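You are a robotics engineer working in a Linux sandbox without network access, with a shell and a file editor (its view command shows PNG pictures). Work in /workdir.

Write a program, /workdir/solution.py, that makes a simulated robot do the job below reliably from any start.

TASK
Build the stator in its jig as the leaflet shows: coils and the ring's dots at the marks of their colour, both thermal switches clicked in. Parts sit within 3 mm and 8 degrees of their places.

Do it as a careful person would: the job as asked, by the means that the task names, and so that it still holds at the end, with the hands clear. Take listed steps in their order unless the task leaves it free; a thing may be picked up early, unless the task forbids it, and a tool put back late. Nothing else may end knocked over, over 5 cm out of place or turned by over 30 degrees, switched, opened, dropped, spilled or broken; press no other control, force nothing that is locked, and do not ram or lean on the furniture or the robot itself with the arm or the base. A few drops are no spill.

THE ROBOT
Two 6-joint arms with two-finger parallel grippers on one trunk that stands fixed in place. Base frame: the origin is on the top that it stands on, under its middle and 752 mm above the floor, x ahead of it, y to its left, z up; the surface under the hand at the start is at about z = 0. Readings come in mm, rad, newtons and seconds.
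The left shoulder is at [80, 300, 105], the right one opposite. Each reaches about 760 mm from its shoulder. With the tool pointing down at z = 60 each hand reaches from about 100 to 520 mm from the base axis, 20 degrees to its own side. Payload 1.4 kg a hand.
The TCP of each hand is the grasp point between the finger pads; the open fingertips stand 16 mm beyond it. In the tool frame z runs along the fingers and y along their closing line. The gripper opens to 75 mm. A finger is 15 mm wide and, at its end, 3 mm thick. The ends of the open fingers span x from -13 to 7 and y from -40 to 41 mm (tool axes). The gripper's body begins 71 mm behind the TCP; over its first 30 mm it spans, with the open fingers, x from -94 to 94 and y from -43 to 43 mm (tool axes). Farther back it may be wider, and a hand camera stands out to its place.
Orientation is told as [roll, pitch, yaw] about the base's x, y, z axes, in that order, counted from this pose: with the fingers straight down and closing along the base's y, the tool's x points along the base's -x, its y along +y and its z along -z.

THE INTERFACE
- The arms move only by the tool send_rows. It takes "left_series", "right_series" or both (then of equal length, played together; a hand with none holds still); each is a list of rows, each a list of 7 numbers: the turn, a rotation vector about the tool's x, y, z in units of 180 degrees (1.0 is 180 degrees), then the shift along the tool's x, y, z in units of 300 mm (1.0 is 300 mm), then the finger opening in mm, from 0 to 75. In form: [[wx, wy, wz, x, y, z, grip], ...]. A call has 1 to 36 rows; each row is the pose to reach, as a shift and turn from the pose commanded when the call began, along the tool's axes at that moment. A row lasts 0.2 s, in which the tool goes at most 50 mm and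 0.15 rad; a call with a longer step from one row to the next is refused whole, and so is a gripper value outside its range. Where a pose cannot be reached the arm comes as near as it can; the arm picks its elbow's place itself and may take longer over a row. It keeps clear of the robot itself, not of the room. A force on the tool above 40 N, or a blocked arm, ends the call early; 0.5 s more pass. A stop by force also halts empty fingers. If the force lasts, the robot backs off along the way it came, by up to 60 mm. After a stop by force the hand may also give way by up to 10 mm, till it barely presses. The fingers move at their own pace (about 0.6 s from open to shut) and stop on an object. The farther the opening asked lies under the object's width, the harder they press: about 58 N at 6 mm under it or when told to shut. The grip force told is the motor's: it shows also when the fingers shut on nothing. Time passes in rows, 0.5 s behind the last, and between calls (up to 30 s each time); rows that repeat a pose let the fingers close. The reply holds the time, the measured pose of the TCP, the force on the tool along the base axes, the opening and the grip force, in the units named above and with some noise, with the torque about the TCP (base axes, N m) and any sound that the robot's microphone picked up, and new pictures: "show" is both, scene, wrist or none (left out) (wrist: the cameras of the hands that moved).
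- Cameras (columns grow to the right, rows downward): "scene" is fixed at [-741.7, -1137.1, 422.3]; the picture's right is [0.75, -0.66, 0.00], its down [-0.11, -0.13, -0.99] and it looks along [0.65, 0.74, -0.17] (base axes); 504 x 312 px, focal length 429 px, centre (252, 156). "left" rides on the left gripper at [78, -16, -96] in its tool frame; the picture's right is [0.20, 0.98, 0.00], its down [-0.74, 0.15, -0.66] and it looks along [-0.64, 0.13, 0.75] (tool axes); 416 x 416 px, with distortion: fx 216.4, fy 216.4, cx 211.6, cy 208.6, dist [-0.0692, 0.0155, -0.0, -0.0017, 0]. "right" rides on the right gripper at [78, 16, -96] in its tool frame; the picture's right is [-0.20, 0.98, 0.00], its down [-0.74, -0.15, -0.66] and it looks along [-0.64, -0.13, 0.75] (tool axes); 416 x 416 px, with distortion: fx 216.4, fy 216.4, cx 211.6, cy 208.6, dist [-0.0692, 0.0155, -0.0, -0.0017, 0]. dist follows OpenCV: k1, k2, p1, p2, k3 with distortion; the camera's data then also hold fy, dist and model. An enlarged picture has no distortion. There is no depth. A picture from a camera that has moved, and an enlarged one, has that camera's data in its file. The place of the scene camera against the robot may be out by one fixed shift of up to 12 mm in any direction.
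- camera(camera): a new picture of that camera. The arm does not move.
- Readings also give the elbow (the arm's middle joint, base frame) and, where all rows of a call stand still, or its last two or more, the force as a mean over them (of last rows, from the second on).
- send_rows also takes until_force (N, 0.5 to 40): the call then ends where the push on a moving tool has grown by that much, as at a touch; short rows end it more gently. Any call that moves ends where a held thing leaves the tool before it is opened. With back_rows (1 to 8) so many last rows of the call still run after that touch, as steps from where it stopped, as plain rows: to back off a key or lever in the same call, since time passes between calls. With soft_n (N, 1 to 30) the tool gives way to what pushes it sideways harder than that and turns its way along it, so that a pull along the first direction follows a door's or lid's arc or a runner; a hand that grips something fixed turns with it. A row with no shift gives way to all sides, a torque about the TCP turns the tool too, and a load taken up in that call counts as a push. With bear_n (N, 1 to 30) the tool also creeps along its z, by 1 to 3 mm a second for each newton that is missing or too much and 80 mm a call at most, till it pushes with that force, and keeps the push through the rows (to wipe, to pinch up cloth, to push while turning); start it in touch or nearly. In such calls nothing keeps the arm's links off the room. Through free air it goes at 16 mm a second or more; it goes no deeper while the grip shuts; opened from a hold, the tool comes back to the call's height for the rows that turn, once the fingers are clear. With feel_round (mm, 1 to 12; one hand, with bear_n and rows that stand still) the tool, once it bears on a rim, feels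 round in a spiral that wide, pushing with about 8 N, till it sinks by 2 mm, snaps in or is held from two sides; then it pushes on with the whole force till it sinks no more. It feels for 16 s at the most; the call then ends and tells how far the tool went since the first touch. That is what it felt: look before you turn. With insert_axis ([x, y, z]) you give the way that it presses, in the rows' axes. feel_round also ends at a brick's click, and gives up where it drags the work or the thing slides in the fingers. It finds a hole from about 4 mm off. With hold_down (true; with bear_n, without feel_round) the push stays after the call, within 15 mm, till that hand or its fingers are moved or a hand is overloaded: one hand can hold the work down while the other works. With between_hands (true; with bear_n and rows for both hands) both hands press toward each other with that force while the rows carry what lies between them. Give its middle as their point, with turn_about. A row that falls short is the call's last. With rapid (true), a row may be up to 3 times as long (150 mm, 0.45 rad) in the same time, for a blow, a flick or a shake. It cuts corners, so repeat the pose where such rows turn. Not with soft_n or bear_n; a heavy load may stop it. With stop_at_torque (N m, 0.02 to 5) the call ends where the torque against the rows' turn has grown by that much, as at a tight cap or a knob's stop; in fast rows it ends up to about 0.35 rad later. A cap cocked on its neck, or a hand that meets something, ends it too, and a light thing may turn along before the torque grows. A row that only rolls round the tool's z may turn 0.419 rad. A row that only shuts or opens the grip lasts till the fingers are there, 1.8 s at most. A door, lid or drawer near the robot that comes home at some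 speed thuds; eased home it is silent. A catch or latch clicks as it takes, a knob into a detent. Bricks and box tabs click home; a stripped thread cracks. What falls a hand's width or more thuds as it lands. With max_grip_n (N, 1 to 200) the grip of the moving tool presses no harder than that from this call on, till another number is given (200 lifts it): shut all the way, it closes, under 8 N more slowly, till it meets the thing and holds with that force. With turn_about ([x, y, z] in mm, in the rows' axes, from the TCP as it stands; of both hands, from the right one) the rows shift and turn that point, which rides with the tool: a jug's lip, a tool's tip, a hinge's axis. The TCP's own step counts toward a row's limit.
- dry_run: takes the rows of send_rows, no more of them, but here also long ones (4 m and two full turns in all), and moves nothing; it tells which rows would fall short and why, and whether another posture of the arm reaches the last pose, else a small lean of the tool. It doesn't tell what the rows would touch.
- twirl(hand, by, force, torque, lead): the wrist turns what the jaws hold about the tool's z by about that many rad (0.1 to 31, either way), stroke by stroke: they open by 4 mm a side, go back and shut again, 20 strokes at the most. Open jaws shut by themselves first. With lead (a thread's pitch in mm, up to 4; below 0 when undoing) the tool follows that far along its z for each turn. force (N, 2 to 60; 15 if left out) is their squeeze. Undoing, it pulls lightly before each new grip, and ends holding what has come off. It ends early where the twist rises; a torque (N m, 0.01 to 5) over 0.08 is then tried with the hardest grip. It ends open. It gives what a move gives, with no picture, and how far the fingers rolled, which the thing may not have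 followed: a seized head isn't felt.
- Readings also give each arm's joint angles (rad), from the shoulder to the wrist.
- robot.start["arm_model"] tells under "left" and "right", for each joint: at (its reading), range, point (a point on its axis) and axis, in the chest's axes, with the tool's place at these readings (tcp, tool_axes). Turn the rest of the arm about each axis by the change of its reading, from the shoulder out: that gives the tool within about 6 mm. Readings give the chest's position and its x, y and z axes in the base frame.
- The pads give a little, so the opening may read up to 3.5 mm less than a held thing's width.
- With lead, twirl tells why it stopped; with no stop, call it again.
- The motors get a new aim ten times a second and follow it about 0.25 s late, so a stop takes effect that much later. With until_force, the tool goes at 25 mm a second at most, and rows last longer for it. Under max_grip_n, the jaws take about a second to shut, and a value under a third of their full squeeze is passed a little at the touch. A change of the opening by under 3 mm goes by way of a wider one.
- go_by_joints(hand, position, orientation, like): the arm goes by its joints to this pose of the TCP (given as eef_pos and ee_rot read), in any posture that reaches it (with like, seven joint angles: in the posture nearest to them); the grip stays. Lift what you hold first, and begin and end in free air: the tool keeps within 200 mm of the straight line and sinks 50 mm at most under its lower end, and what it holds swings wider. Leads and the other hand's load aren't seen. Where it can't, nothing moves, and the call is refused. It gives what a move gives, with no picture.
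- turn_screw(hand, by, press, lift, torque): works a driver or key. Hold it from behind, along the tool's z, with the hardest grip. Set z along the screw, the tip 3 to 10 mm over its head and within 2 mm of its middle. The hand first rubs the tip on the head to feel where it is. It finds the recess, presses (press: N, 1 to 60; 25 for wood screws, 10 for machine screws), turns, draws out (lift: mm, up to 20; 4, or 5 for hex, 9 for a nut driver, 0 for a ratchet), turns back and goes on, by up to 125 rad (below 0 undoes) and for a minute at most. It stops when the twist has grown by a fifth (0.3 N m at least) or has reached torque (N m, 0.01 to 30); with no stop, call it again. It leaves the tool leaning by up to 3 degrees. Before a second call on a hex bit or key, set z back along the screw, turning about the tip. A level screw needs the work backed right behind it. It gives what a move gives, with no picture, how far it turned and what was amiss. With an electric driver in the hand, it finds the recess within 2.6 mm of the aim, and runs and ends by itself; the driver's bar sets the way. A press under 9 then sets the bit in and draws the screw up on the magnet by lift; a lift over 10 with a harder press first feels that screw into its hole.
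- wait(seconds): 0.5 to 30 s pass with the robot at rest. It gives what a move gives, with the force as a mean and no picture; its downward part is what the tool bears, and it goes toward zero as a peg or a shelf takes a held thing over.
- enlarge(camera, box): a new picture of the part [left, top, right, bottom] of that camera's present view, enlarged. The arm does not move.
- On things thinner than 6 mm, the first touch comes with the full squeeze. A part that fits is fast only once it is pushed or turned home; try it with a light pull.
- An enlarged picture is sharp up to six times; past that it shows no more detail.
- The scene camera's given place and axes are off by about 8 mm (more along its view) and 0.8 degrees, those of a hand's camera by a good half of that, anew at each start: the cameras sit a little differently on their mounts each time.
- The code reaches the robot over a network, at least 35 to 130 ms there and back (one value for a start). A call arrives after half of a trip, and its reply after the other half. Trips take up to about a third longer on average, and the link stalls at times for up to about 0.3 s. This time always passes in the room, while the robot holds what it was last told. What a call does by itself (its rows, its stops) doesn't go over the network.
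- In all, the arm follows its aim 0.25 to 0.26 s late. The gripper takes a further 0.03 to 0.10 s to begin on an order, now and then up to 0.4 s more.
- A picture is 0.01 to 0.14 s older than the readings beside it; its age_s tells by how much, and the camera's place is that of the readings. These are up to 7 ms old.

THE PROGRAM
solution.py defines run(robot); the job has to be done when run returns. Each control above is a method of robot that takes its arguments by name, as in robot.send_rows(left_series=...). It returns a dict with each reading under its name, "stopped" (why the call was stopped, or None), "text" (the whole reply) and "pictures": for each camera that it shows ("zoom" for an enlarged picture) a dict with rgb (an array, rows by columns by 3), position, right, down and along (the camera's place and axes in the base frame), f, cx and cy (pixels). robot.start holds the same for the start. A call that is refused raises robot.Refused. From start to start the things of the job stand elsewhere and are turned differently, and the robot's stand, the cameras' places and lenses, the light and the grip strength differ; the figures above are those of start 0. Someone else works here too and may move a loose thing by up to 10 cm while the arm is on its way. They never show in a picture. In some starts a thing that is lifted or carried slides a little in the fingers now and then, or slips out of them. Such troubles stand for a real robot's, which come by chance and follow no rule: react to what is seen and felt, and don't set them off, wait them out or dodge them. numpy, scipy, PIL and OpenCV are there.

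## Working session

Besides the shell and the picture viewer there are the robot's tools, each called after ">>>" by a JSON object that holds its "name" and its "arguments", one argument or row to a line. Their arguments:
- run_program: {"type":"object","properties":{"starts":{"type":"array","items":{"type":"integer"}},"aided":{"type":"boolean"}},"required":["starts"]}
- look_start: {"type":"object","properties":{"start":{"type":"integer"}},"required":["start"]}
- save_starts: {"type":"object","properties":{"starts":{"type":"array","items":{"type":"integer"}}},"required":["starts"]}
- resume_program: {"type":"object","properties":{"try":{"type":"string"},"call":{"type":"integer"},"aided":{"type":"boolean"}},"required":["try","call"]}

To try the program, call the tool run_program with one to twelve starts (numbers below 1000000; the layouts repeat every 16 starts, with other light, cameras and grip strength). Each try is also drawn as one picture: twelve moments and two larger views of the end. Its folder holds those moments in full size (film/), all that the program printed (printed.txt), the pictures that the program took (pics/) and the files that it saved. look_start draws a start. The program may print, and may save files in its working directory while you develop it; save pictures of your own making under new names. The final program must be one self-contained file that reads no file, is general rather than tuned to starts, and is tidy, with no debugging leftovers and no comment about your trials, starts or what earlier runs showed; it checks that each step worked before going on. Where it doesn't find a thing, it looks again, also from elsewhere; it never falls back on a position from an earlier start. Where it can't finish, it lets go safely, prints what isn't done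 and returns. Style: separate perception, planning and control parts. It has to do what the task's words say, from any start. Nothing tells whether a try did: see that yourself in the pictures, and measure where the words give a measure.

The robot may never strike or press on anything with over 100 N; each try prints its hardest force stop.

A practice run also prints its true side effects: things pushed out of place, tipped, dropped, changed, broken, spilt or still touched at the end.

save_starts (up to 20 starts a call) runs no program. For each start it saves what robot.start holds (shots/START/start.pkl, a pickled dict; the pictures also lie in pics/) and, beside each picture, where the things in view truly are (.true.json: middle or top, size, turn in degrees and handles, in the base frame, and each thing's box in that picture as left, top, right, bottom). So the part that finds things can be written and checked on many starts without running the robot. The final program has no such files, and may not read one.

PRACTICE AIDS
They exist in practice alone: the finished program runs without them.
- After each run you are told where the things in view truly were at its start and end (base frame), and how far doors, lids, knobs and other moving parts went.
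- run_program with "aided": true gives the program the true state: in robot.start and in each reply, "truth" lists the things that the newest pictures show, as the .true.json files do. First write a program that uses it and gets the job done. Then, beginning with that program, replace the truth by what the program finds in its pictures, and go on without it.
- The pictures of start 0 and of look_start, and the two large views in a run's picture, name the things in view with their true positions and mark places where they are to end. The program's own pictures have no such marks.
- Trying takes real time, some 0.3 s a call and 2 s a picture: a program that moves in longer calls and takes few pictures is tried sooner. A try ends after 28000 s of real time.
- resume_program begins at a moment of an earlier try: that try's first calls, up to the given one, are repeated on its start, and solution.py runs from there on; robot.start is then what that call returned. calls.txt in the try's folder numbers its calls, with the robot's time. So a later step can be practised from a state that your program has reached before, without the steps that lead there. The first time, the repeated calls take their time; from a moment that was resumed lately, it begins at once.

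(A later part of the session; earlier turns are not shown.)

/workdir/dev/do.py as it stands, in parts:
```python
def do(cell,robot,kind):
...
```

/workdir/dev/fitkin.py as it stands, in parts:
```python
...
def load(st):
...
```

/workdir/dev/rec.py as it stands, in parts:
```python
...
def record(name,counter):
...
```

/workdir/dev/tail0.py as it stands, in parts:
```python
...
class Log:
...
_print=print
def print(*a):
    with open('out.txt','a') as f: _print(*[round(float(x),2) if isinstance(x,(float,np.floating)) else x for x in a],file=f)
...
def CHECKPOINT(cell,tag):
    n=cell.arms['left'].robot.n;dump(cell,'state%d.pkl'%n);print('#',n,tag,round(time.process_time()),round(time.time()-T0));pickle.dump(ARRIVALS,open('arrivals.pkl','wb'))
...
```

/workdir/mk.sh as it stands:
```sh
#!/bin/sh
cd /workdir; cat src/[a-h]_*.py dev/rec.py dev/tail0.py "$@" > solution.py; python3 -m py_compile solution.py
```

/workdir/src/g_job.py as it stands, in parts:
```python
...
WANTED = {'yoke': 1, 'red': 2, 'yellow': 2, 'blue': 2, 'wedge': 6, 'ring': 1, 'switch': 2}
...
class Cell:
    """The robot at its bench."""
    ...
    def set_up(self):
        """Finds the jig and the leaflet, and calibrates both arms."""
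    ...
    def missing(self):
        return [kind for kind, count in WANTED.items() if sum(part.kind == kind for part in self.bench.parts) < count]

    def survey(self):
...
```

```bash
cd /workdir && cat src/d_perception.py
```

```text
# ======================================================================================
# Perception
# ======================================================================================

class Picture:
    """A white-balanced picture with the true pose of its camera."""

    def __init__(self, data, pose, balance):
        self.rgb = data['rgb'].astype(np.float32) * np.float32(balance)
        self.pose, self.eye = pose, pose[:3, 3]
        self.f, self.middle = data['f'], np.array([data['cx'], data['cy']]) - 0.5
        self.distortion = np.array(data.get('dist', np.zeros(5)), float)
        self.size = np.array(self.rgb.shape[1::-1])

    def project(self, points):
        """Pixels of world points; points behind or far beside the camera land far outside."""
        local = apply(inverse(self.pose), points)
        ahead = np.hypot(local[..., 0], local[..., 1]) < 1.7 * local[..., 2]
        x, y = (local[..., k] / np.where(ahead, local[..., 2], 1e9) for k in (0, 1))
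        k1, k2, p1, p2, k3 = self.distortion
        r2 = x * x + y * y
        gain = 1 + r2 * (k1 + r2 * (k2 + r2 * k3))
        bent = np.stack([x * gain + 2 * p1 * x * y + p2 * (r2 + 2 * x * x),
                         y * gain + p1 * (r2 + 2 * y * y) + 2 * p2 * x * y], -1)
        return np.where(ahead[..., None], bent * self.f + self.middle, -1e4)

    def inside(self, pixels, margin=0.0):
        return ((pixels >= margin) & (pixels <= self.size - 1 - margin)).all(-1)

    def rays(self, pixels):
        flat = (np.asarray(pixels, float).reshape(-1, 1, 2) - self.middle) / self.f
        flat = cv2.undistortPointsIter(flat, np.eye(3), self.distortion, None, None, (3, 20, 1e-6))[:, 0]
        return unit(np.c_[flat, np.ones(len(flat))]) @ self.pose[:3, :3].T

    def on_level(self, pixels, height):
        rays = self.rays(pixels)
        return self.eye + rays * ((height - self.eye[2]) / np.minimum(rays[:, 2:], -1e-3))

    def scale(self, point):
        """Pixels per mm at a point."""
        return self.f / max(20.0, (point - self.eye) @ self.pose[:3, 2])

    def sample(self, pixels):
        pixels = pixels.astype(np.float32)
        return cv2.remap(self.rgb, pixels[..., 0], pixels[..., 1], cv2.INTER_LINEAR, borderMode=cv2.BORDER_REPLICATE)


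def camera_reading(data):
    left, _, right = np.linalg.svd(np.array([data['right'], data['down'], data['along']]).T)
    return frame(left @ right, data['position'])


def white_balance(pictures):
    """Channel gains that give the bench, which fills most of the upper part of a view, its usual colour."""
    pixels = np.vstack([data['rgb'][:170:4, ::4].reshape(-1, 3) for data in pictures]).astype(float)
    bench = np.median(pixels, axis=0)
    for _ in range(3):
        bench = np.median(pixels[abs(np.log((pixels + 5) / (bench + 5))).max(1) < 0.35], axis=0)
    return ALBEDO[0] / bench


def colour_masks(rgb):
    hue, saturation, value = cv2.split(cv2.cvtColor(rgb, cv2.COLOR_RGB2HSV))
    vivid = (saturation > 0.52) & (value > 50)
    return {'red': vivid & ((hue < 8) | (hue > 335)), 'orange': vivid & (hue >= 8) & (hue < 30) & (value > 95),
            'yellow': vivid & (hue > 36) & (hue < 64) & (saturation > 0.6), 'blue': vivid & (hue > 214) & (hue < 250),
            'green': (saturation > 0.3) & (value > 45) & (hue > 125) & (hue < 178),
            'dark': (value < 72) & (saturation < 0.35) | (value < 140) & (saturation < 0.19),
            'white': (value > 150) & (saturation < 0.18),
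            'bench': (value > 85) & (value < 215) & (saturation > 0.19) & (saturation < 0.4) & (hue > 20) & (hue < 60)}


def blobs(picture, mask, height, least, most):
    """Pixel and place of each patch of a mask whose area at that height lies within the bounds (mm^2)."""
    _, _, stats, centres = cv2.connectedComponentsWithStats(mask.astype(np.uint8))
    found = []
    for count, pixel in zip(stats[1:, cv2.CC_STAT_AREA], centres[1:]):
        if count >= 10:
            point = picture.on_level(pixel, height)[0]
            sight = unit(point - picture.eye)
            if sight[2] < -0.35 and least < count / picture.scale(point) ** 2 * (sight @ picture.pose[:3, 2]) < most:
                found.append((pixel, point))
    return found


# ---- Fitting a body's edges to a picture ----

def visible_edges(picture, scene, count):
    """Edge samples of the first bodies of a scene that show with contrast: point, pixel, normal, step in colour."""
    points, tangents = [], []
    for body, pose in scene[:count]:
        facing = np.einsum('nij,nj->ni', body.faces, body.points - apply(inverse(pose), picture.eye)).min(1) < 0
        points.append(apply(pose, body.points[facing]))
        tangents.append(body.tangents[facing] @ pose[:3, :3].T)
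    points, tangents = np.vstack(points), np.vstack(tangents)
    shown = picture.inside(picture.project(points), 4)
    points, tangents = points[shown], tangents[shown]
    sights = unit(points - picture.eye)
    across = np.cross(sights, tangents)
    aside = unit(across) / picture.f
    reach, paints, normals, _ = cast(scene, picture.eye, np.vstack([sights, unit(sights + aside), unit(sights - aside)]))
    (_, one, other), (_, face, next_face) = np.split(paints, 3), np.split(normals, 3)
    steps = ALBEDO[one] - ALBEDO[other]
    faint = np.linalg.norm(steps, axis=1) < 45  # which side is brighter then depends on the light
    steps[faint] = ALBEDO[one[faint]]
    keep = ((reach[:len(points)] > np.linalg.norm(points - picture.eye, axis=1) - 0.3) & (np.linalg.norm(across, axis=1) > 0.25)
            & ((one != other) | CREASED[one] & ((face * next_face).sum(1) < 0.5)))
    points, pixels = points[keep], picture.project(points[keep])
    along = picture.project(points + 0.1 * tangents[keep]) - pixels
    normals = unit(along[:, ::-1] * (1, -1))
    normals *= np.sign(((picture.project(points + 0.1 * across[keep]) - pixels) * normals).sum(1))[:, None]
    return points, pixels, normals, steps[keep], faint[keep]


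def edge_profiles(picture, pixels, normals, steps, faint, span):
    """Offsets along the normals within a span of pixels; at each, the strength of the expected step in colour and its likeness."""
    offsets = np.arange(-np.ceil(2 * span) - 6, np.ceil(2 * span) + 7) / 2
    line = pixels[:, None] + normals[:, None] * offsets[:, None]
    profile = sum(picture.sample(line + side * normals[:, None, ::-1] * (1, -1)) for side in (-1, 0, 1)) / 3
    taps = np.arange(-4, 5)
    kernel = taps * np.exp(-taps ** 2 / 5.0)
    slope = np.lib.stride_tricks.sliding_window_view(profile, 9, axis=1) @ (2 * kernel / abs(kernel).sum())
    strength = np.einsum('nsc,nc->ns', slope, unit(steps))
    strength[faint] = abs(strength[faint])
    return offsets[4:-4], strength, strength / (np.linalg.norm(slope, axis=2) + 1e-6)


def seek_edges(picture, pixels, normals, steps, faint, span):
    """Offset along each normal, within a span of pixels, of the expected step in colour, and its strength."""
    offsets, strength, likeness = edge_profiles(picture, pixels, normals, steps, faint, span)
    offsets, likeness = offsets[1:-1], likeness[:, 1:-1]
    before, here, after = strength[:, :-2], strength[:, 1:-1], strength[:, 2:]
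    merit = ((here >= before) & (here > after) & (likeness > 0.5)) * here * likeness * np.exp(-0.75 * (offsets / span) ** 2)
    best = np.arange(len(pixels)), merit.argmax(1)
    finer = (before[best] - after[best]) / np.minimum(before[best] - 2 * here[best] + after[best], -1e-6)
    return offsets[best[1]] + np.clip(finer / 4, -0.5, 0.5), np.where(merit[best] > 0, here[best], 0)


def edge_slopes(picture, origin, points, pixels, normals):
    """How far each edge sample moves along its normal (pixels) with a twist in the axes of an origin."""
    slope = np.stack([((picture.project(points + 0.01 * axis) - pixels) * normals).sum(1) / 0.01 for axis in origin[:3, :3].T], 1)
    return np.c_[slope, np.cross(apply(inverse(origin), points), slope)]


def fit_edges(views, prior, spans):
    """Finds the small motion that lays bodies onto their edges in the pictures.

    A view is (picture, origin, moving bodies posed in that origin, other bodies). Each pass searches
    one span (mm). Returns the motion in the origin's axes, its information and the share of edges met.
    """
    twist, information, share = np.zeros(6), prior, 0.0
    for span in spans:
        rows = []
        for picture, origin, movers, others in views:
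            origin = origin @ from_twist(twist)
            scene = [(body, origin @ pose) for body, pose in movers] + others
            points, pixels, normals, steps, faint = visible_edges(picture, scene, len(movers))
            if len(points) < 8:
                continue
            scale = picture.scale(points.mean(0))
            width = max(1.5, span * scale)
            offset, strength = seek_edges(picture, pixels, normals, steps, faint, width)
            rows.append(np.c_[edge_slopes(picture, origin, points, pixels, normals), offset, strength,
                              np.where(faint, 0.3, 1), np.tile((width, np.hypot(0.3, 0.07 * scale)), (len(points), 1))])
        if not rows:
            return np.eye(4), prior, 0.0
        rows = np.vstack(rows)
        slopes, (offsets, strengths, worth, widths, slack) = rows[:, :6], rows[:, 6:].T
        trust = worth * np.minimum(strengths / 12, 1) / slack ** 2 * min(1.0, 80 * len(views) / worth.sum())
        step = np.zeros(6)
        for divisor in (2, 3, 4, 5, 5):
            weights = trust / (1 + ((offsets - slopes @ step) * divisor / widths) ** 2) * np.minimum(1, 3 / widths)
            information = prior + (slopes.T * weights) @ slopes
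            step = np.linalg.solve(information, (slopes.T * weights) @ offsets - prior @ twist)
        twist = to_twist(from_twist(twist) @ from_twist(step))
        share = np.average((strengths > 2.5) & (abs(offsets - slopes @ step) < 3 * slack), weights=worth)
    return from_twist(twist), information, share


def search_edges(view, twists, prior):
    """Like fit_edges for one view, but tries each of some twists first; returns the motion and the share."""
    picture, origin, movers, others = view
    points, pixels, normals, steps, faint = visible_edges(picture, [(body, origin @ pose) for body, pose in movers] + others, len(movers))
    if len(points) < 8:
        return np.eye(4), 0.0
    moves, scale = edge_slopes(picture, origin, points, pixels, normals) @ twists.T, picture.scale(points.mean(0))
    offsets, strength, likeness = edge_profiles(picture, pixels, normals, steps, faint, min(abs(moves).max(), 20 * scale) + 1)
    merit = np.float32(np.tanh(np.maximum(strength, 0) / 20) * likeness ** 2 * np.where(faint, 0.3, 1)[:, None])
    merit = cv2.dilate(merit, np.ones((1, 2 * int(0.8 * scale) + 1)))
    merits = np.take_along_axis(merit, np.clip(2 * (moves - offsets[0]) + 0.5, 0, len(offsets) - 1).astype(int), 1).sum(0)
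    results = []
    for _ in range(4):
        best = merits.argmax()
        start = from_twist(twists[best])
        motion, _, share = fit_edges([(picture, origin @ start, movers, others)], prior, (1.5, 1, 0.7, 0.6))
        results.append((start @ motion, share))
        merits[abs(moves - moves[:, [best]]).mean(0) < 0.7 * scale] = 0
    return max(results, key=lambda entry: entry[1] - 0.008 * np.sqrt(to_twist(entry[0]) @ prior @ to_twist(entry[0])))


def twist_grid(*ranges):
    return np.array(list(itertools.product(*map(np.atleast_1d, ranges))), float)


# ---- Matching a body's colours to a picture ----

def tint(rgb):
    """Red against green, blue against green, and brightness, each as a logarithm."""
    level = np.log(rgb + 20)
    return np.stack([level[..., 0] - level[..., 1], level[..., 2] - level[..., 1], level.mean(-1)], -1)


def paint_evidence(tints, paint):
    """How much better than the bench a paint explains each pixel, from -1 to 1."""
    def likeness(k):
        return np.exp(-np.square((tints - tint(ALBEDO[k])) / STRAY[k]).sum(-1) / 8)
    return likeness(paint) - likeness(0)


def match_poses(picture, bodies, poses, point, span, others):
    """Slides each pose of some bodies over the picture, up to a span (mm) round a point.

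    Returns (merit, pose) pairs, the best first; the poses keep their height.
    """
    centre = np.mean([apply(pose, body.centre) for body, pose in bodies], axis=0)
    radius = max(np.linalg.norm(apply(pose, body.centre) - centre) + body.radius for body, pose in bodies)
    cell = min(radius / 20, 2.5)
    half, extra = int(radius / cell) + 2, int(span / cell) + 1
    aim = np.array([point[0], point[1], apply(poses[0], centre)[2]])
    sight = unit(aim - picture.eye)
    right = unit(np.cross(picture.pose[:3, 1], sight))
    steps = np.arange(-half - extra, half + extra + 1) * cell
    grid = aim + steps[None, :, None] * right + steps[:, None, None] * np.cross(sight, right)
    pixels, rays = picture.project(grid), unit(grid - picture.eye)
    free = cast(others, picture.eye, rays.reshape(-1, 3))[0].reshape(grid.shape[:2]) > np.linalg.norm(aim - picture.eye)
    tints = tint(picture.sample(pixels))
    evidence = {paint: np.float32(paint_evidence(tints, paint) - 0.1) * (free & picture.inside(pixels))
                for paint in {paint for body, _ in bodies for _, paint, *_ in body.solids}}
    inner, found = rays[extra:-extra, extra:-extra], []
    for pose in poses:
        middle = apply(pose, centre)
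        pose = shift(*(aim + sight * (middle[2] - aim[2]) / sight[2] - middle)) @ pose
        paints = cast([(body, pose @ own) for body, own in bodies], picture.eye, inner.reshape(-1, 3))[1]
        paints = paints.reshape(inner.shape[:2])
        merit = sum(cv2.matchTemplate(evidence[paint], np.float32(paints == paint), cv2.TM_CCORR) for paint in evidence)
        row, column = np.unravel_index(merit.argmax(), merit.shape)
        ray = rays[row + half, column + half]
        place = picture.eye + ray * (middle[2] - picture.eye[2]) / min(ray[2], -0.05)
        found.append((merit[row, column], shift(*(place - apply(pose, centre))) @ pose))
    return sorted(found, key=lambda entry: -entry[0])


def colour_agreement(picture, bodies, others):
    """How well the bodies' paints show where they should (up to 1), and the share of them that is in sight."""
    corners = np.vstack([apply(pose, body.corners) for body, pose in bodies])
    centre = corners.mean(0)
    sight = unit(centre - picture.eye)
    right = unit(np.cross(picture.pose[:3, 1], sight))
    steps = np.linspace(-1, 1, 40) * np.linalg.norm(corners - centre, axis=1).max()
    grid = (centre + steps[None, :, None] * right + steps[:, None, None] * np.cross(sight, right)).reshape(-1, 3)
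    rays, pixels = unit(grid - picture.eye), picture.project(grid)
    reach, paints, _, owners = cast(bodies, picture.eye, rays)
    shown = (owners >= 0) & picture.inside(pixels) & (reach <= cast(others, picture.eye, rays)[0])
    if shown.sum() < 10:
        return 0.0, 0.0
    evidence = paint_evidence(tint(picture.sample(pixels[None, shown])[0]), paints[shown])
    ideal = paint_evidence(tint(ALBEDO[paints[shown]]), paints[shown])
    return evidence.sum() / ideal.sum(), shown.sum() / np.sum(owners >= 0)


def locate(picture, bodies, poses, point, span, others):
    """The pose, among some on the bench, in which bodies show near a point, and how sure that is (0 to 1)."""
    results, tried = [], []
    for _, pose in match_poses(picture, bodies, poses, point, span, others):
        if len(tried) < 4 and all(angle_between(pose, other) > 14 * DEG for other in tried):
            tried.append(pose)
            pose, share = settle(picture, bodies, pose, others)
            agreement, shown = colour_agreement(picture, [(body, pose @ own) for body, own in bodies], others)
            results.append((share * np.clip(agreement / 0.55, 0, 1) * min(1, shown / 0.5), pose))
    sureness, pose = max(results, key=lambda entry: entry[0])
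    return pose, sureness


def settle(picture, bodies, pose, others, spans=(3, 2, 1.2, 0.8, 0.6)):
    """Refines the pose of bodies that rest on something level; returns it and the share of edges met."""
    origin = shift(*apply(pose, bodies[0][0].centre))
    movers = [(body, inverse(origin) @ pose @ own) for body, own in bodies]
    motion, _, share = fit_edges([(picture, origin, movers, others)], certainty(10, 10, 2.5, .007, .007, .3), spans)
    return origin @ motion @ inverse(origin) @ pose, share


# ---- The jig, the hand and the leaflet ----

def mark_hexagons(picture):
    """Poses and mark colours of what looks like the jig's ring of six marks, the fullest first."""
    masks = colour_masks(picture.rgb)
    spots = [(k, pixel, point) for k, colour in enumerate(COLOURS)
             for pixel, point in blobs(picture, masks[colour], PLATE_TOP, 50, 290)]
    marks = prism(circle(MARK_RADIUS, 6), 0, 0)[:6]
    found = {}
    for (first, _, a), (second, _, b) in itertools.permutations(spots, 2):
        if first == second or abs(apart(a, b) / MARK_RADIUS - 1) > 0.25:
            continue
        centre = a + spin(Z, 60 * DEG) @ (b - a)
        colours = [(first + k * (second - first)) % 3 for k in range(6)]
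        pairs = [(k, n) for k in range(6) for n, (colour, _, point) in enumerate(spots)
                 if colour == colours[k] and apart(point, centre + turned(a - centre, 60 * k)) < 16]
        if len({k for k, _ in pairs}) == len(pairs) >= 4:
            pose = shift(*centre) @ turn(Z, np.arctan2(*(a - centre)[1::-1]))
            found[frozenset(n for _, n in pairs)] = pairs, pose, tuple(COLOURS[colour] for colour in colours)
    for pairs, pose, colours in sorted(found.values(), key=lambda entry: -len(entry[0]))[:4]:
        local, pixels = marks[[k for k, _ in pairs]], np.array([spots[n][1] for _, n in pairs])
        for _ in range(5):
            now = picture.project(apply(pose, local))
            slope = np.stack([(picture.project(apply(pose @ from_twist(1e-3 * axis), local)) - now).ravel() / 1e-3
                              for axis in np.eye(6)], 1)
            step = np.linalg.solve(slope.T @ slope + certainty(30, 30, 10, .05, .05, .3), slope.T @ (pixels - now).ravel())
            pose = pose @ from_twist(step)
        if pose[2, 2] > np.cos(15 * DEG) and abs(pose[2, 3] - PLATE_TOP) < 45:
            yield pose, colours


def find_jig(picture, expected=None):
    """(sureness, pose, mark colours, information) of the empty jig in a picture, or None.

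    expected: its pose and mark colours as far as they are known.
    """
    results = []
    for pose, colours in mark_hexagons(picture):
        for k in range(6):
            marks, start = colours[k:] + colours[:k], pose @ turn(Z, 60 * k * DEG)
            if marks[0] == 'red' and (expected is None or marks == expected[1] and angle_between(start, expected[0]) < 30 * DEG):
                view = picture, start, [(jig_body(marks), np.eye(4))], picture.hand
                motion, information, share = fit_edges([view], certainty(10, 10, 10, .1, .1, .1), (3, 1.5, 0.7, 0.5))
                agreement, _ = colour_agreement(picture, [(jig_body(marks), start @ motion)], picture.hand)
                if share > 0.6:
                    results.append((share * agreement, start @ motion, marks, information))
    return max(results, key=lambda entry: entry[0], default=None)


def fit_mount(shots, mount):
    """The camera's pose in the frame of the fingers, from pictures of them as (picture, opening)."""
    views = [(picture, picture.pose @ inverse(mount), hand_scene(np.eye(4), opening), []) for picture, opening in shots]
    motion, _, share = fit_edges(views, certainty(5, 5, 5, .006, .006, .006), (10, 8, 6, 4, 3, 2, 1.2, 0.8, 0.8))
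    return inverse(motion) @ mount, share


def find_leaflet(pictures):
    """The leaflet as a tent on the line where white meets the bench: (body, pose), or None."""
    feet = []
    for picture in pictures:
        masks = colour_masks(picture.rgb)
        white = cv2.morphologyEx(np.uint8(masks['white']), cv2.MORPH_OPEN, np.ones((5, 5)))
        rim = cv2.dilate(white, np.ones((3, 3))) > white
        rows, columns = np.nonzero(rim & (cv2.dilate(np.uint8(masks['bench']), np.ones((5, 5))) > 0))
        if len(rows):
            points = picture.on_level(np.c_[columns, rows], 0)
            nearer = picture.project(points - 12 * unit((points - picture.eye) * (1, 1, 0)))
            nearer = np.clip(nearer, 0, picture.size - 1).astype(int)
            points = points[masks['bench'][nearer[:, 1], nearer[:, 0]], :2]
            feet.append(np.unique((points / 3).round(), axis=0) * 3)
    feet = np.vstack(feet + [np.zeros((0, 2))])
    feet = feet[(np.hypot(*feet.T) > 330) & (np.hypot(*feet.T) < 850)]
    best = 40, None, None
    for angle in np.arange(-90, 90, 1.5) * DEG:
        out = feet @ (np.cos(angle), np.sin(angle))
        counts = np.convolve(np.histogram(out, np.arange(340, 760, 4))[0], np.ones(3), 'same')
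        if counts.max() > best[0]:
            best = counts.max(), angle, 342 + 4 * counts.argmax()
    if best[1] is None:
        return None
    pose = turn(Z, best[1]) @ shift(best[2])
    local = apply(inverse(pose), np.c_[feet, np.zeros(len(feet))])
    low, high = np.percentile(local[abs(local[:, 0]) < 6, 1], (1, 99))
    tent = [(x, y, z) for x, z in ((0, 0), (96, 268), (193, 0)) for y in (min(low, high - 425), max(high, low + 425))]
    return Body([(np.array(tent), 'white', 0)]), pose


# ---- Loose things ----

def dark_outlines(picture, hand):
    """Places where the yoke or the wedge rack may stand: ('yoke' or 'rack', point, heading)."""
    steps = np.arange(-520, 521, 5.0)
    grid = picture.eye * (1, 1, 0) + np.stack([*np.meshgrid(steps, steps), np.full((len(steps),) * 2, 15)], -1)
    pixels, rays = picture.project(grid), unit(grid - picture.eye)
    seen = picture.inside(pixels) & (rays[..., 2] < -0.42)
    seen[seen] = cast(hand, picture.eye, rays[seen])[3] < 0
    masks = colour_masks(picture.sample(pixels))
    x, y = np.meshgrid(steps[72:-72], steps[72:-72])

    def share(mask, region, unseen):
        return cv2.filter2D(np.float32(np.where(seen, mask, unseen)), -1, np.float32(region / region.sum()),
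                            borderType=cv2.BORDER_CONSTANT)

    radius = np.hypot(x, y)
    merits = [('yoke', 0.0, share(masks['dark'], abs(radius - 47) < 7, 0.4) - share(masks['dark'], abs(radius - 80) < 12, 0.2)
               - 0.3 * share(masks['dark'], radius < 18, 0.5))]
    for angle in np.arange(0, 180, 7.5) * DEG:
        across, along = abs(x * np.cos(angle) + y * np.sin(angle)), abs(y * np.cos(angle) - x * np.sin(angle))
        bar = (across < 18) & (along < 120)
        merits.append(('rack', angle, share(masks['dark'] | masks['white'], bar, 0.4)
                       - share(masks['dark'], (across < 60) & (along < 150) & ((across > 30) | (along > 130)), 0.2)
                       - np.maximum(share(masks['white'], bar, 0) - 0.35, 0) * 2))
    for kind in ('yoke', 'rack'):
        _, angle, merit = max((entry for entry in merits if entry[0] == kind), key=lambda entry: entry[2].max())
        if merit.max() > 0.5:
            yield kind, grid[np.unravel_index(merit.argmax(), merit.shape)], angle


def colour_patches(picture):
    """Places where a coil (named by its colour), the ring or a switch may stand: (kind, point)."""
    masks = colour_masks(picture.rgb)
    green = cv2.morphologyEx(np.uint8(masks['green']), cv2.MORPH_CLOSE, np.ones((3, 3)))
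    found = [('ring', point) for _, point in blobs(picture, green, 14, 800, 6000)]
    found += [(colour, point) for colour in COLOURS for _, point in blobs(picture, masks[colour], 42, 110, 2000)]
    return found + [('switch', point) for _, point in blobs(picture, masks['orange'], 17, 50, 450)]
```

```bash
cd /workdir && cat dev/rec.py dev/tail0.py dev/do.py dev/x7.py dev/x2.py dev/sl.py dev/ed.py dev/show.py dev/mont.py; ls runs | tail -20; ls runs/029_start0 | head; ls shots | head -30
```

```text
import pickle,io
def _names():
    d={'YOKE':YOKE,'WEDGE':WEDGE,'SWITCH':SWITCH,'RACK':RACK,'PALM':PALM,'WRIST':WRIST,'MAST':MAST,'FINGERS[1]':FINGERS[1],'FINGERS[-1]':FINGERS[-1]}
    d.update({'COILS[%r]'%c:COILS[c] for c in COLOURS})
    for p in itertools.permutations(COLOURS): d['jig_body(%r)'%(p*2,)]=jig_body(p*2);d['ring_body(%r)'%(p*2,)]=ring_body(p*2)
    return {id(b):n for n,b in d.items()}
_N={}
class _P(pickle.Pickler):
    def persistent_id(s,o):
        if isinstance(o,Body):
            if not _N: _N.update(_names())
            return ('B',_N.get(id(o)) or 'Body([(np.array(%r),"white",0)])'%o.corners.tolist())
        if isinstance(o,Picture):
            d=dict(o.__dict__);raw=d['data']['rgb'];d['bal']=d.pop('rgb').mean((0,1))/raw.mean((0,1))
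            d['data']=dict(d['data'],rgb=cv2.imencode('.png',raw)[1]);return ('P',d)
        if isinstance(o,Part): return ('T',dict(o.__dict__))
class _U(pickle.Unpickler):
    def persistent_load(s,p):
        if p[0]=='B': return eval(p[1])
        if p[0]=='T': o=Part.__new__(Part);o.__dict__.update(p[1]);return o
        d=p[1];d['data']['rgb']=cv2.imdecode(d['data']['rgb'],1);o=Picture(d['data'],d['pose'],d['bal']);o.__dict__.update(d);return o
def records(path,name=None):
    f=open(path+'/rec.pkl','rb')
    while True:
        try: h=pickle.load(f)
        except EOFError: return
        if name is None or h[0]==name: yield h[:2]+tuple(_U(io.BytesIO(h[2])).load())
_DEPTH=0
def record(name,counter):
    f=globals()[name]
    def g(*a,**k):
        global _DEPTH
        _DEPTH+=1
        try: r=f(*a,**k)
        finally: _DEPTH-=1
        if _DEPTH: return r
        b=io.BytesIO();_P(b).dump((a,k,r))
        with open('rec.pkl','ab') as o: pickle.dump((name,counter(),b.getvalue()),o)
        return r
    globals()[name]=g
import pickle, time, os, sys
np.set_printoptions(precision=2,suppress=True,linewidth=200)
class Log:
    def __init__(s,robot): s.r=robot; s.start=robot.start; s.log=[]; s.Refused=robot.Refused; s.n=0
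    def __getattr__(s,n):
        def f(**k):
            s.n+=1; r=getattr(s.r,n)(**k); s.log.append((n,k,{a:b for a,b in r.items() if a!='pictures'})); return r
        return f
_fit=fit_edges;DBG=[]
def overlay(picture,scene,count,text=''):
    im=np.clip(picture.rgb[...,::-1]*1.2,0,255).astype(np.uint8).copy()
    if count:
        for u in visible_edges(picture,scene,count)[1]: cv2.circle(im,tuple((u*16).round().astype(int).tolist()),11,(0,255,0),-1,cv2.LINE_AA,4)
    cv2.putText(im,text,(3,14),0,0.5,(0,255,255),1)
    return im
def dump(cell,name):
    b=cell.bench
    S=dict(jig=b.jig,marks=b.marks,rack=b.rack and b.rack[1],leaflet=b.leaflet and (b.leaflet[0].corners,b.leaflet[1]),
      parts=[{k:v for k,v in p.__dict__.items() if k!='body'} for p in b.parts],
      loads={s:a.load and (b.parts.index(a.load.part),a.load.grip.__dict__,a.load.slip) for s,a in cell.arms.items()},
      arms={s:({k:v for k,v in a.__dict__.items() if k not in('robot','model','reply','load')},a.model.__dict__,{k:v for k,v in a.reply.items() if k!='pictures'}) for s,a in cell.arms.items()})
    pickle.dump(S,open(name,'wb'))
def restore(robot,name):
    S=pickle.load(open(name,'rb'));cell=Cell.__new__(Cell);b=cell.bench=Bench();cell.arms={};cell.dismissed=[]
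    b.jig,b.marks=S['jig'],S['marks'];b.rack=None if S['rack'] is None else (RACK,S['rack'])
    b.leaflet=S['leaflet'] and (Body([(S['leaflet'][0],'white',0)]),S['leaflet'][1])
    for d in S['parts']:
        p=Part(d['kind'],cell.body_of(d['kind']),d['pose']);p.__dict__.update(d);b.parts.append(p)
    for s,(d,m,r) in S['arms'].items():
        a=cell.arms[s]=Arm.__new__(Arm);a.trim,a.arrivals=np.array([-.1,0,-.27,-.1,0,-.1])*DEG*(1 if s=='left' else np.array([0,0,1,0,0,0])),5;a.__dict__.update(d);a.robot=robot;a.reply=r;a.model=ArmModel.__new__(ArmModel);a.model.__dict__.update(m)
        l=S.get('loads',{}).get(s);a.load=l and Load(b.parts[l[0]],Grip(**l[1]),l[2])
    return cell
_print=print
def print(*a):
    with open('out.txt','a') as f: _print(*[round(float(x),2) if isinstance(x,(float,np.floating)) else x for x in a],file=f)
def tw(p): return to_twist(p)*(1,1,1,57.3,57.3,57.3)
ARRIVALS=[]

def SOUND(arm): return [l for l in arm.reply['text'].split('\n') if 'sound' in l or 'click' in l or 'thud' in l] or ''
def CHECKPOINT(cell,tag):
    n=cell.arms['left'].robot.n;dump(cell,'state%d.pkl'%n);print('#',n,tag,round(time.process_time()),round(time.time()-T0));pickle.dump(ARRIVALS,open('arrivals.pkl','wb'))
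T0=time.time()
def do(cell,robot,kind):
    b=cell.bench;models={s:a.model for s,a in cell.arms.items()}
    m=cheapest_move(models,b,b.loose(kind),b.seats(kind));arm=cell.arms[m.side]
    print('==',kind,m.side,m.cost,robot.n)
    if getattr(cell,'last',m.side)!=m.side: cell.park(cell.arms[cell.last])
    cell.last=m.side
    cell.pick(arm,m.part,m.grip)
    Insertion(cell,arm,m.goal).run()
    CHECKPOINT(cell,'done '+kind)
def run(robot):
    robot=Log(robot);robot.n=235;cell=restore(robot,'/workdir/runs/028_start0/state235.pkl')
    record('search_edges',lambda:robot.n);record('fit_edges',lambda:robot.n)
    for kind in ['yellow']+['blue']*2+['wedge']*6: do(cell,robot,kind)
def run(robot):
    robot=Log(robot);t=time.process_time()
    H=[];_play=Arm.play
    def play(s,*a,**k):
        _play(s,*a,**k);H.append((s.side,s.command,s.joints,s.reply[s.side+'_contact_force'],s.reply[s.side+'_wrist_torque']))
    Arm.play=play
    for n in ('locate',): record(n,lambda:robot.n)
    cell=Cell(robot);cell.set_up();print('setup',robot.n,time.process_time()-t)
    cell.survey();print('survey',robot.n,time.process_time()-t,cell.missing())
    dump(cell,'state%d.pkl'%robot.n);pickle.dump(H,open('H.pkl','wb'))
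    _print(cell.missing(),robot.n,time.process_time()-t)
import glob,pickle,sys,time,json,os
for _f in sorted(glob.glob('/workdir/src/[a-h]_*.py')): exec(compile(open(_f).read(),_f,'exec'))
sys.path.insert(0,'/workdir/dev')
from mont import mont
np.set_printoptions(precision=2,suppress=True,linewidth=200)
def overlay(picture,scene,count,scale=1,text='',gain=1.2):
    im=cv2.resize(np.clip(picture.rgb[...,::-1]*gain,0,255).astype(np.uint8),None,fx=scale,fy=scale,interpolation=cv2.INTER_CUBIC)
    if count:
        for u in visible_edges(picture,scene,count)[1]: cv2.circle(im,tuple((((u+0.5)*scale-0.5)*16).round().astype(int).tolist()),11,(0,255,0),-1,cv2.LINE_AA,4)
    cv2.putText(im,text,(3,14),0,0.5,(0,255,255),1)
    return im
def reading(r,s): return frame(Rotation.from_euler('xyz',r[s+'_ee_rot']).as_matrix()@DOWN,r[s+'_eef_pos'])
exec(open('/workdir/dev/rec.py').read())
def ov(picture,scene,count,text,crop=1):
    im=np.clip(picture.rgb[...,::-1]*1.25,0,255).astype(np.uint8).copy()
    P,u,n,s,f=visible_edges(picture,scene,count);sc=picture.scale(P.mean(0));off,g=seek_edges(picture,u,n,s,f,max(1.5,0.6*sc));ok=(g>2.5)&(abs(off)<3*np.hypot(.3,.07*sc))
    c=u.mean(0);h=max(60,int(abs(u-c).max()*1.15));k=400/(2*h)
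    im=cv2.warpAffine(im,np.array([[k,0,200-k*c[0]],[0,k,200-k*c[1]]]),(400,400),flags=cv2.INTER_CUBIC)
    for p,o in zip((u-c)*k+200,ok): cv2.circle(im,tuple((p*16).round().astype(int).tolist()),14,(0,255,0) if o else (255,0,255),-1,cv2.LINE_AA,4)
    cv2.putText(im,text,(3,14),0,0.5,(0,255,255),1);return im
exec(open('/workdir/dev/tail0.py').read().replace('def overlay','def overlay_').replace('_print=print\ndef print','def _unused'))
import re
def sub(f,a,b):
    f='/workdir/src/'+f;s=open(f).read();assert s.count(a)==1,(f,s.count(a),a);open(f,'w').write(s.replace(a,b))
def redef(f,name,text,indent=''):
    """replace a def/class (at that indent) by text"""
    f='/workdir/src/'+f;s=open(f).read()
    m=re.search(r'^%s(def|class) %s\b.*\n(?:(?:%s[ ].*)?\n)*'%(indent,name,indent),s,re.M);assert m,name
    old=m.group(0);tail='\n'*(len(old)-len(old.rstrip('\n')))
    open(f,'w').write(s[:m.start()]+(text.strip('\n')+tail if text else '')+s[m.end():])
def add(f,text):
    f='/workdir/src/'+f;s=open(f).read();open(f,'w').write(s.rstrip('\n')+'\n\n'+('' if text.lstrip('\n').startswith(' ') else '\n')+text.strip('\n')+'\n\n\n')
exec(open('/workdir/dev/sl.py').read())
run=sys.argv[1];calls=eval(sys.argv[2]);cols=int(sys.argv[3]) if len(sys.argv)>3 else 3;ims=[]
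for name,n,a,k,r in records('/workdir/runs/'+run):
    if n in calls and name in('fit_edges','search_edges'):
        picture,origin,movers,others=a[0][0] if name=='fit_edges' else a[0]
        try: ims.append(ov(picture,[(b,origin@r[0]@p) for b,p in movers]+others,len(movers),'%d %.2f'%(n,r[-1])))
        except Exception as e: ims.append(np.clip(picture.rgb[:400,:400,::-1],0,255).astype(np.uint8))
mont(ims[:12],'/workdir/pics/m.png',cols,float(sys.argv[4]) if len(sys.argv)>4 else 1)
import sys,cv2,numpy as np
def mont(files,out,cols=3,scale=1.0,label=True):
    ims=[cv2.imread(f) if isinstance(f,str) else f for f in files]
    ims=[cv2.resize(i,None,fx=scale,fy=scale,interpolation=cv2.INTER_CUBIC if scale>1 else cv2.INTER_AREA) for i in ims]
    H=max(i.shape[0] for i in ims);W=max(i.shape[1] for i in ims)
    rows=(len(ims)+cols-1)//cols
    M=np.zeros((rows*H,cols*W,3),np.uint8)
    for k,i in enumerate(ims):
        y,x=(k//cols)*H,(k%cols)*W
        M[y:y+i.shape[0],x:x+i.shape[1]]=i
        if label and isinstance(files[k],str): cv2.putText(M,files[k].split('/')[-1][:-4],(x+3,y+14),0,0.45,(0,255,255),1)
    cv2.imwrite(out,M)
if __name__=='__main__':
    mont(sys.argv[3:],'pics/m.png',int(sys.argv[1]),float(sys.argv[2]))
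012_start14
012_start4
013_start0
013_start5
014_start0
015_start0
016_start0
017_start0
018_start0
019_start0
020_start0
021_start0
022_start0
023_start0
024_start0
025_start0
026_start0
027_start0
028_start0
029_start0
arrivals.pkl
calls.txt
film
film.png
out.txt
pics
printed.txt
rec.pkl
solution.py
state247.pkl
0
1
10
11
12
13
14
15
2
3
4
5
6
7
8
9
```

```bash
cd /workdir && ls pics | head -80; ls runs/013_start0 runs/013_start5; python3 - <<'E'
import json
d=json.load(open('/workdir/shots/0/pics/000_scene.true.json')) if __import__('os').path.exists('/workdir/shots/0/pics/000_scene.true.json') else None
print(json.dumps(d)[:2500])
E
```

```text
m.png
m2.png
runs/013_start0:
H.pkl
calls.txt
film
film.png
pics
printed.txt
rec.pkl
solution.py
state104.pkl

runs/013_start5:
H.pkl
calls.txt
film
film.png
pics
printed.txt
rec.pkl
solution.py
state93.pkl
{"time_s": 0.0, "things": [{"name": "stator yoke", "centre": [411.0, 198.0, 14.0], "size": [102.0, 110.0, 28.0], "yaw": -94.0, "tilt": 0, "foot_top_z": [0.0, 28.0], "box": [235, 177, 261, 190]}, {"name": "red coil", "centre": [177.0, 90.0, 32.0], "size": [26.0, 39.0, 63.0], "yaw": 35.0, "tilt": 0, "foot_top_z": [0.0, 63.0], "box": [215, 185, 225, 203]}, {"name": "slot wedge", "centre": [400.0, -130.0, 33.0], "size": [24.0, 5.0, 58.0], "yaw": 0.0, "tilt": 0, "foot_top_z": [4.0, 62.0], "box": [303, 185, 308, 198]}, {"name": "yellow coil", "centre": [402.0, 425.0, 32.0], "size": [26.0, 39.0, 63.0], "yaw": 76.0, "tilt": 0, "foot_top_z": [0.0, 63.0], "box": [210, 165, 217, 174]}, {"name": "slot wedge", "centre": [400.0, -166.0, 33.0], "size": [24.0, 5.0, 58.0], "yaw": 0.0, "tilt": 0, "foot_top_z": [4.0, 62.0], "box": [310, 187, 316, 200]}, {"name": "blue coil", "centre": [204.0, 248.0, 32.0], "size": [26.0, 39.0, 63.0], "yaw":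 138.0, "tilt": 0, "foot_top_z": [0.0, 63.0], "box": [197, 177, 204, 193]}, {"name": "slot wedge", "centre": [400.0, -202.0, 33.0], "size": [24.0, 5.0, 58.0], "yaw": 0.0, "tilt": 0, "foot_top_z": [4.0, 62.0], "box": [318, 189, 324, 202]}, {"name": "red coil", "centre": [397.0, 333.0, 32.0], "size": [26.0, 39.0, 63.0], "yaw": -31.0, "tilt": 0, "foot_top_z": [0.0, 63.0], "box": [222, 168, 229, 182]}, {"name": "slot wedge", "centre": [400.0, -238.0, 33.0], "size": [24.0, 5.0, 58.0], "yaw": 0.0, "tilt": 0, "foot_top_z": [4.0, 62.0], "box": [326, 190, 332, 204]}, {"name": "yellow coil", "centre": [280.0, 263.0, 32.0], "size": [26.0, 39.0, 63.0], "yaw": -1.0, "tilt": 0, "foot_top_z": [0.0, 63.0], "box": [210, 174, 218, 190]}, {"name": "slot wedge", "centre": [400.0, -274.0, 33.0], "size": [24.0, 5.0, 58.0], "yaw": 0.0, "tilt": 0, "foot_top_z": [4.0, 62.0], "box": [335, 192, 341, 206]}, {"name": "blue coil", "centre": [330.0, 326.0, 32.0], "size": [26.0, 39.0, 63.0], "yaw": 78.0, "tilt": 0, "foot_top_z": [0.0, 63.0], "box": [210, 170, 218, 179]}, {"name": "slot wedge", "centre": [400.0, -310.0, 33.0], "size": [24.0, 5.0, 58.0], "yaw": 0.0, "tilt": 0, "foot_top_z": [4.0, 62.0], "box": [344, 194, 349, 208]}, {"name": "link ring", "centre": [188.0, -112.0, 12.0], "size": [82.0, 82.0, 24.0], "yaw": -120.0, "tilt": 0, "foot_top_z": [0.0, 24.0], "box": [246, 205, 270, 215]}, {"name": "thermal switch", "centre": [293.0, -284.0, 12.0], "size": [16.0, 8.0, 24.0], "yaw": 45.0, "tilt": 0, "foot_top_z": [0.0, 24.0]}, {"name": "wire spool", "centre": [700.0, 
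```

View /workdir/runs/028_start0/film.png

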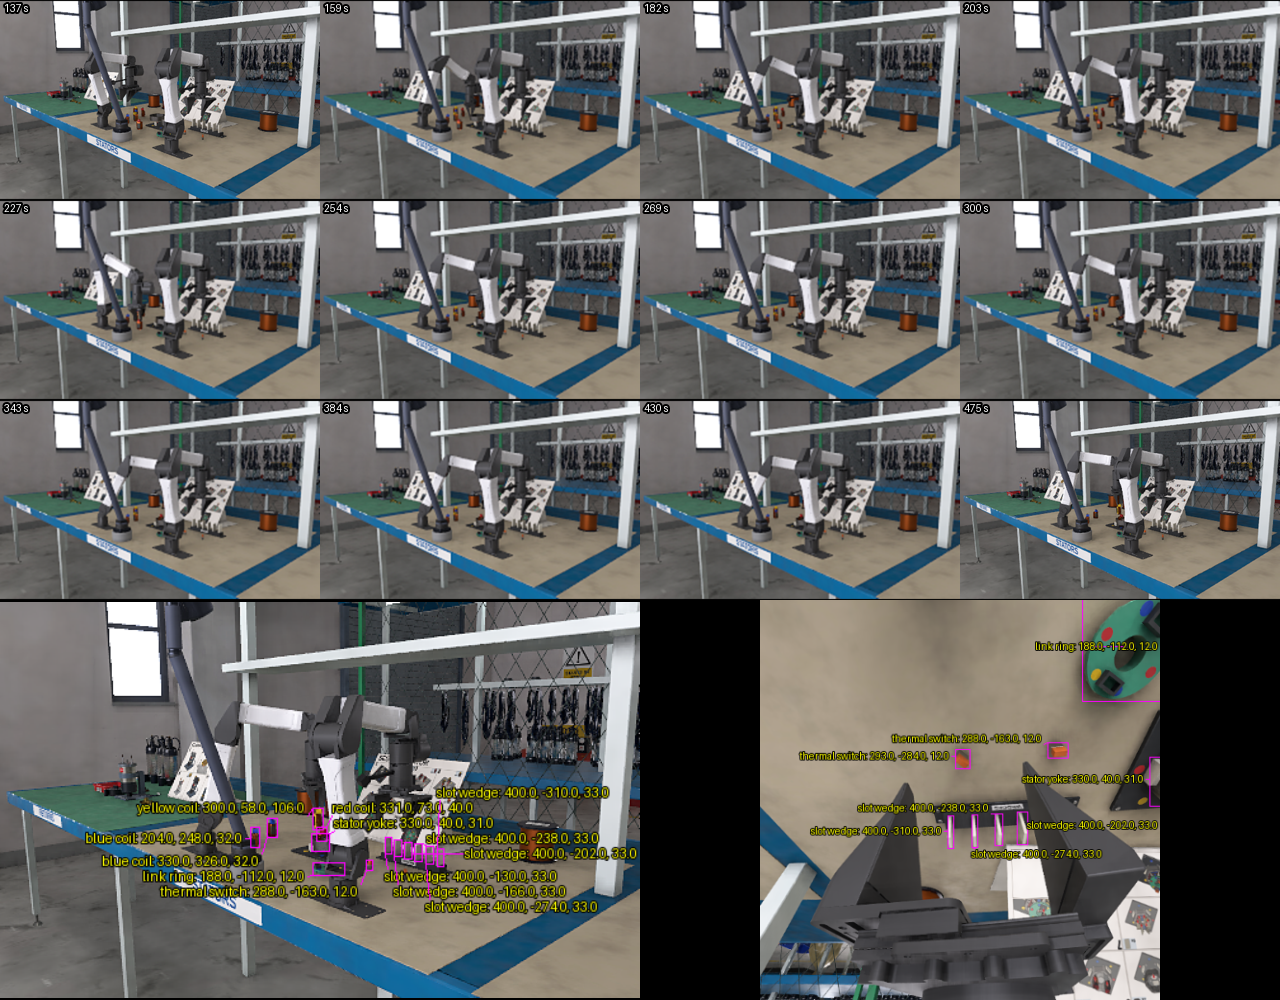

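```bash
cd /workdir && cat > dev/x8.py <<'E'
import traceback
def run(robot):
    robot=Log(robot)
    for n in ('locate','search_edges','fit_edges'): record(n,lambda:robot.n)
    try:
        cell=Cell(robot);cell.set_up();cell.survey();CHECKPOINT(cell,'survey '+str(cell.missing()))
        for kind,count in WANTED.items():
            for _ in range(count): do(cell,robot,kind)
    except Exception as e:
        print(traceback.format_exc());_print('FAILED',robot.n,repr(e))
E
./mk.sh dev/do.py dev/x8.py; df -h /workdir | tail -1; du -sh runs
```

```text
/dev/vda        252G  2.4G   79G   3% /
915M	runs
```

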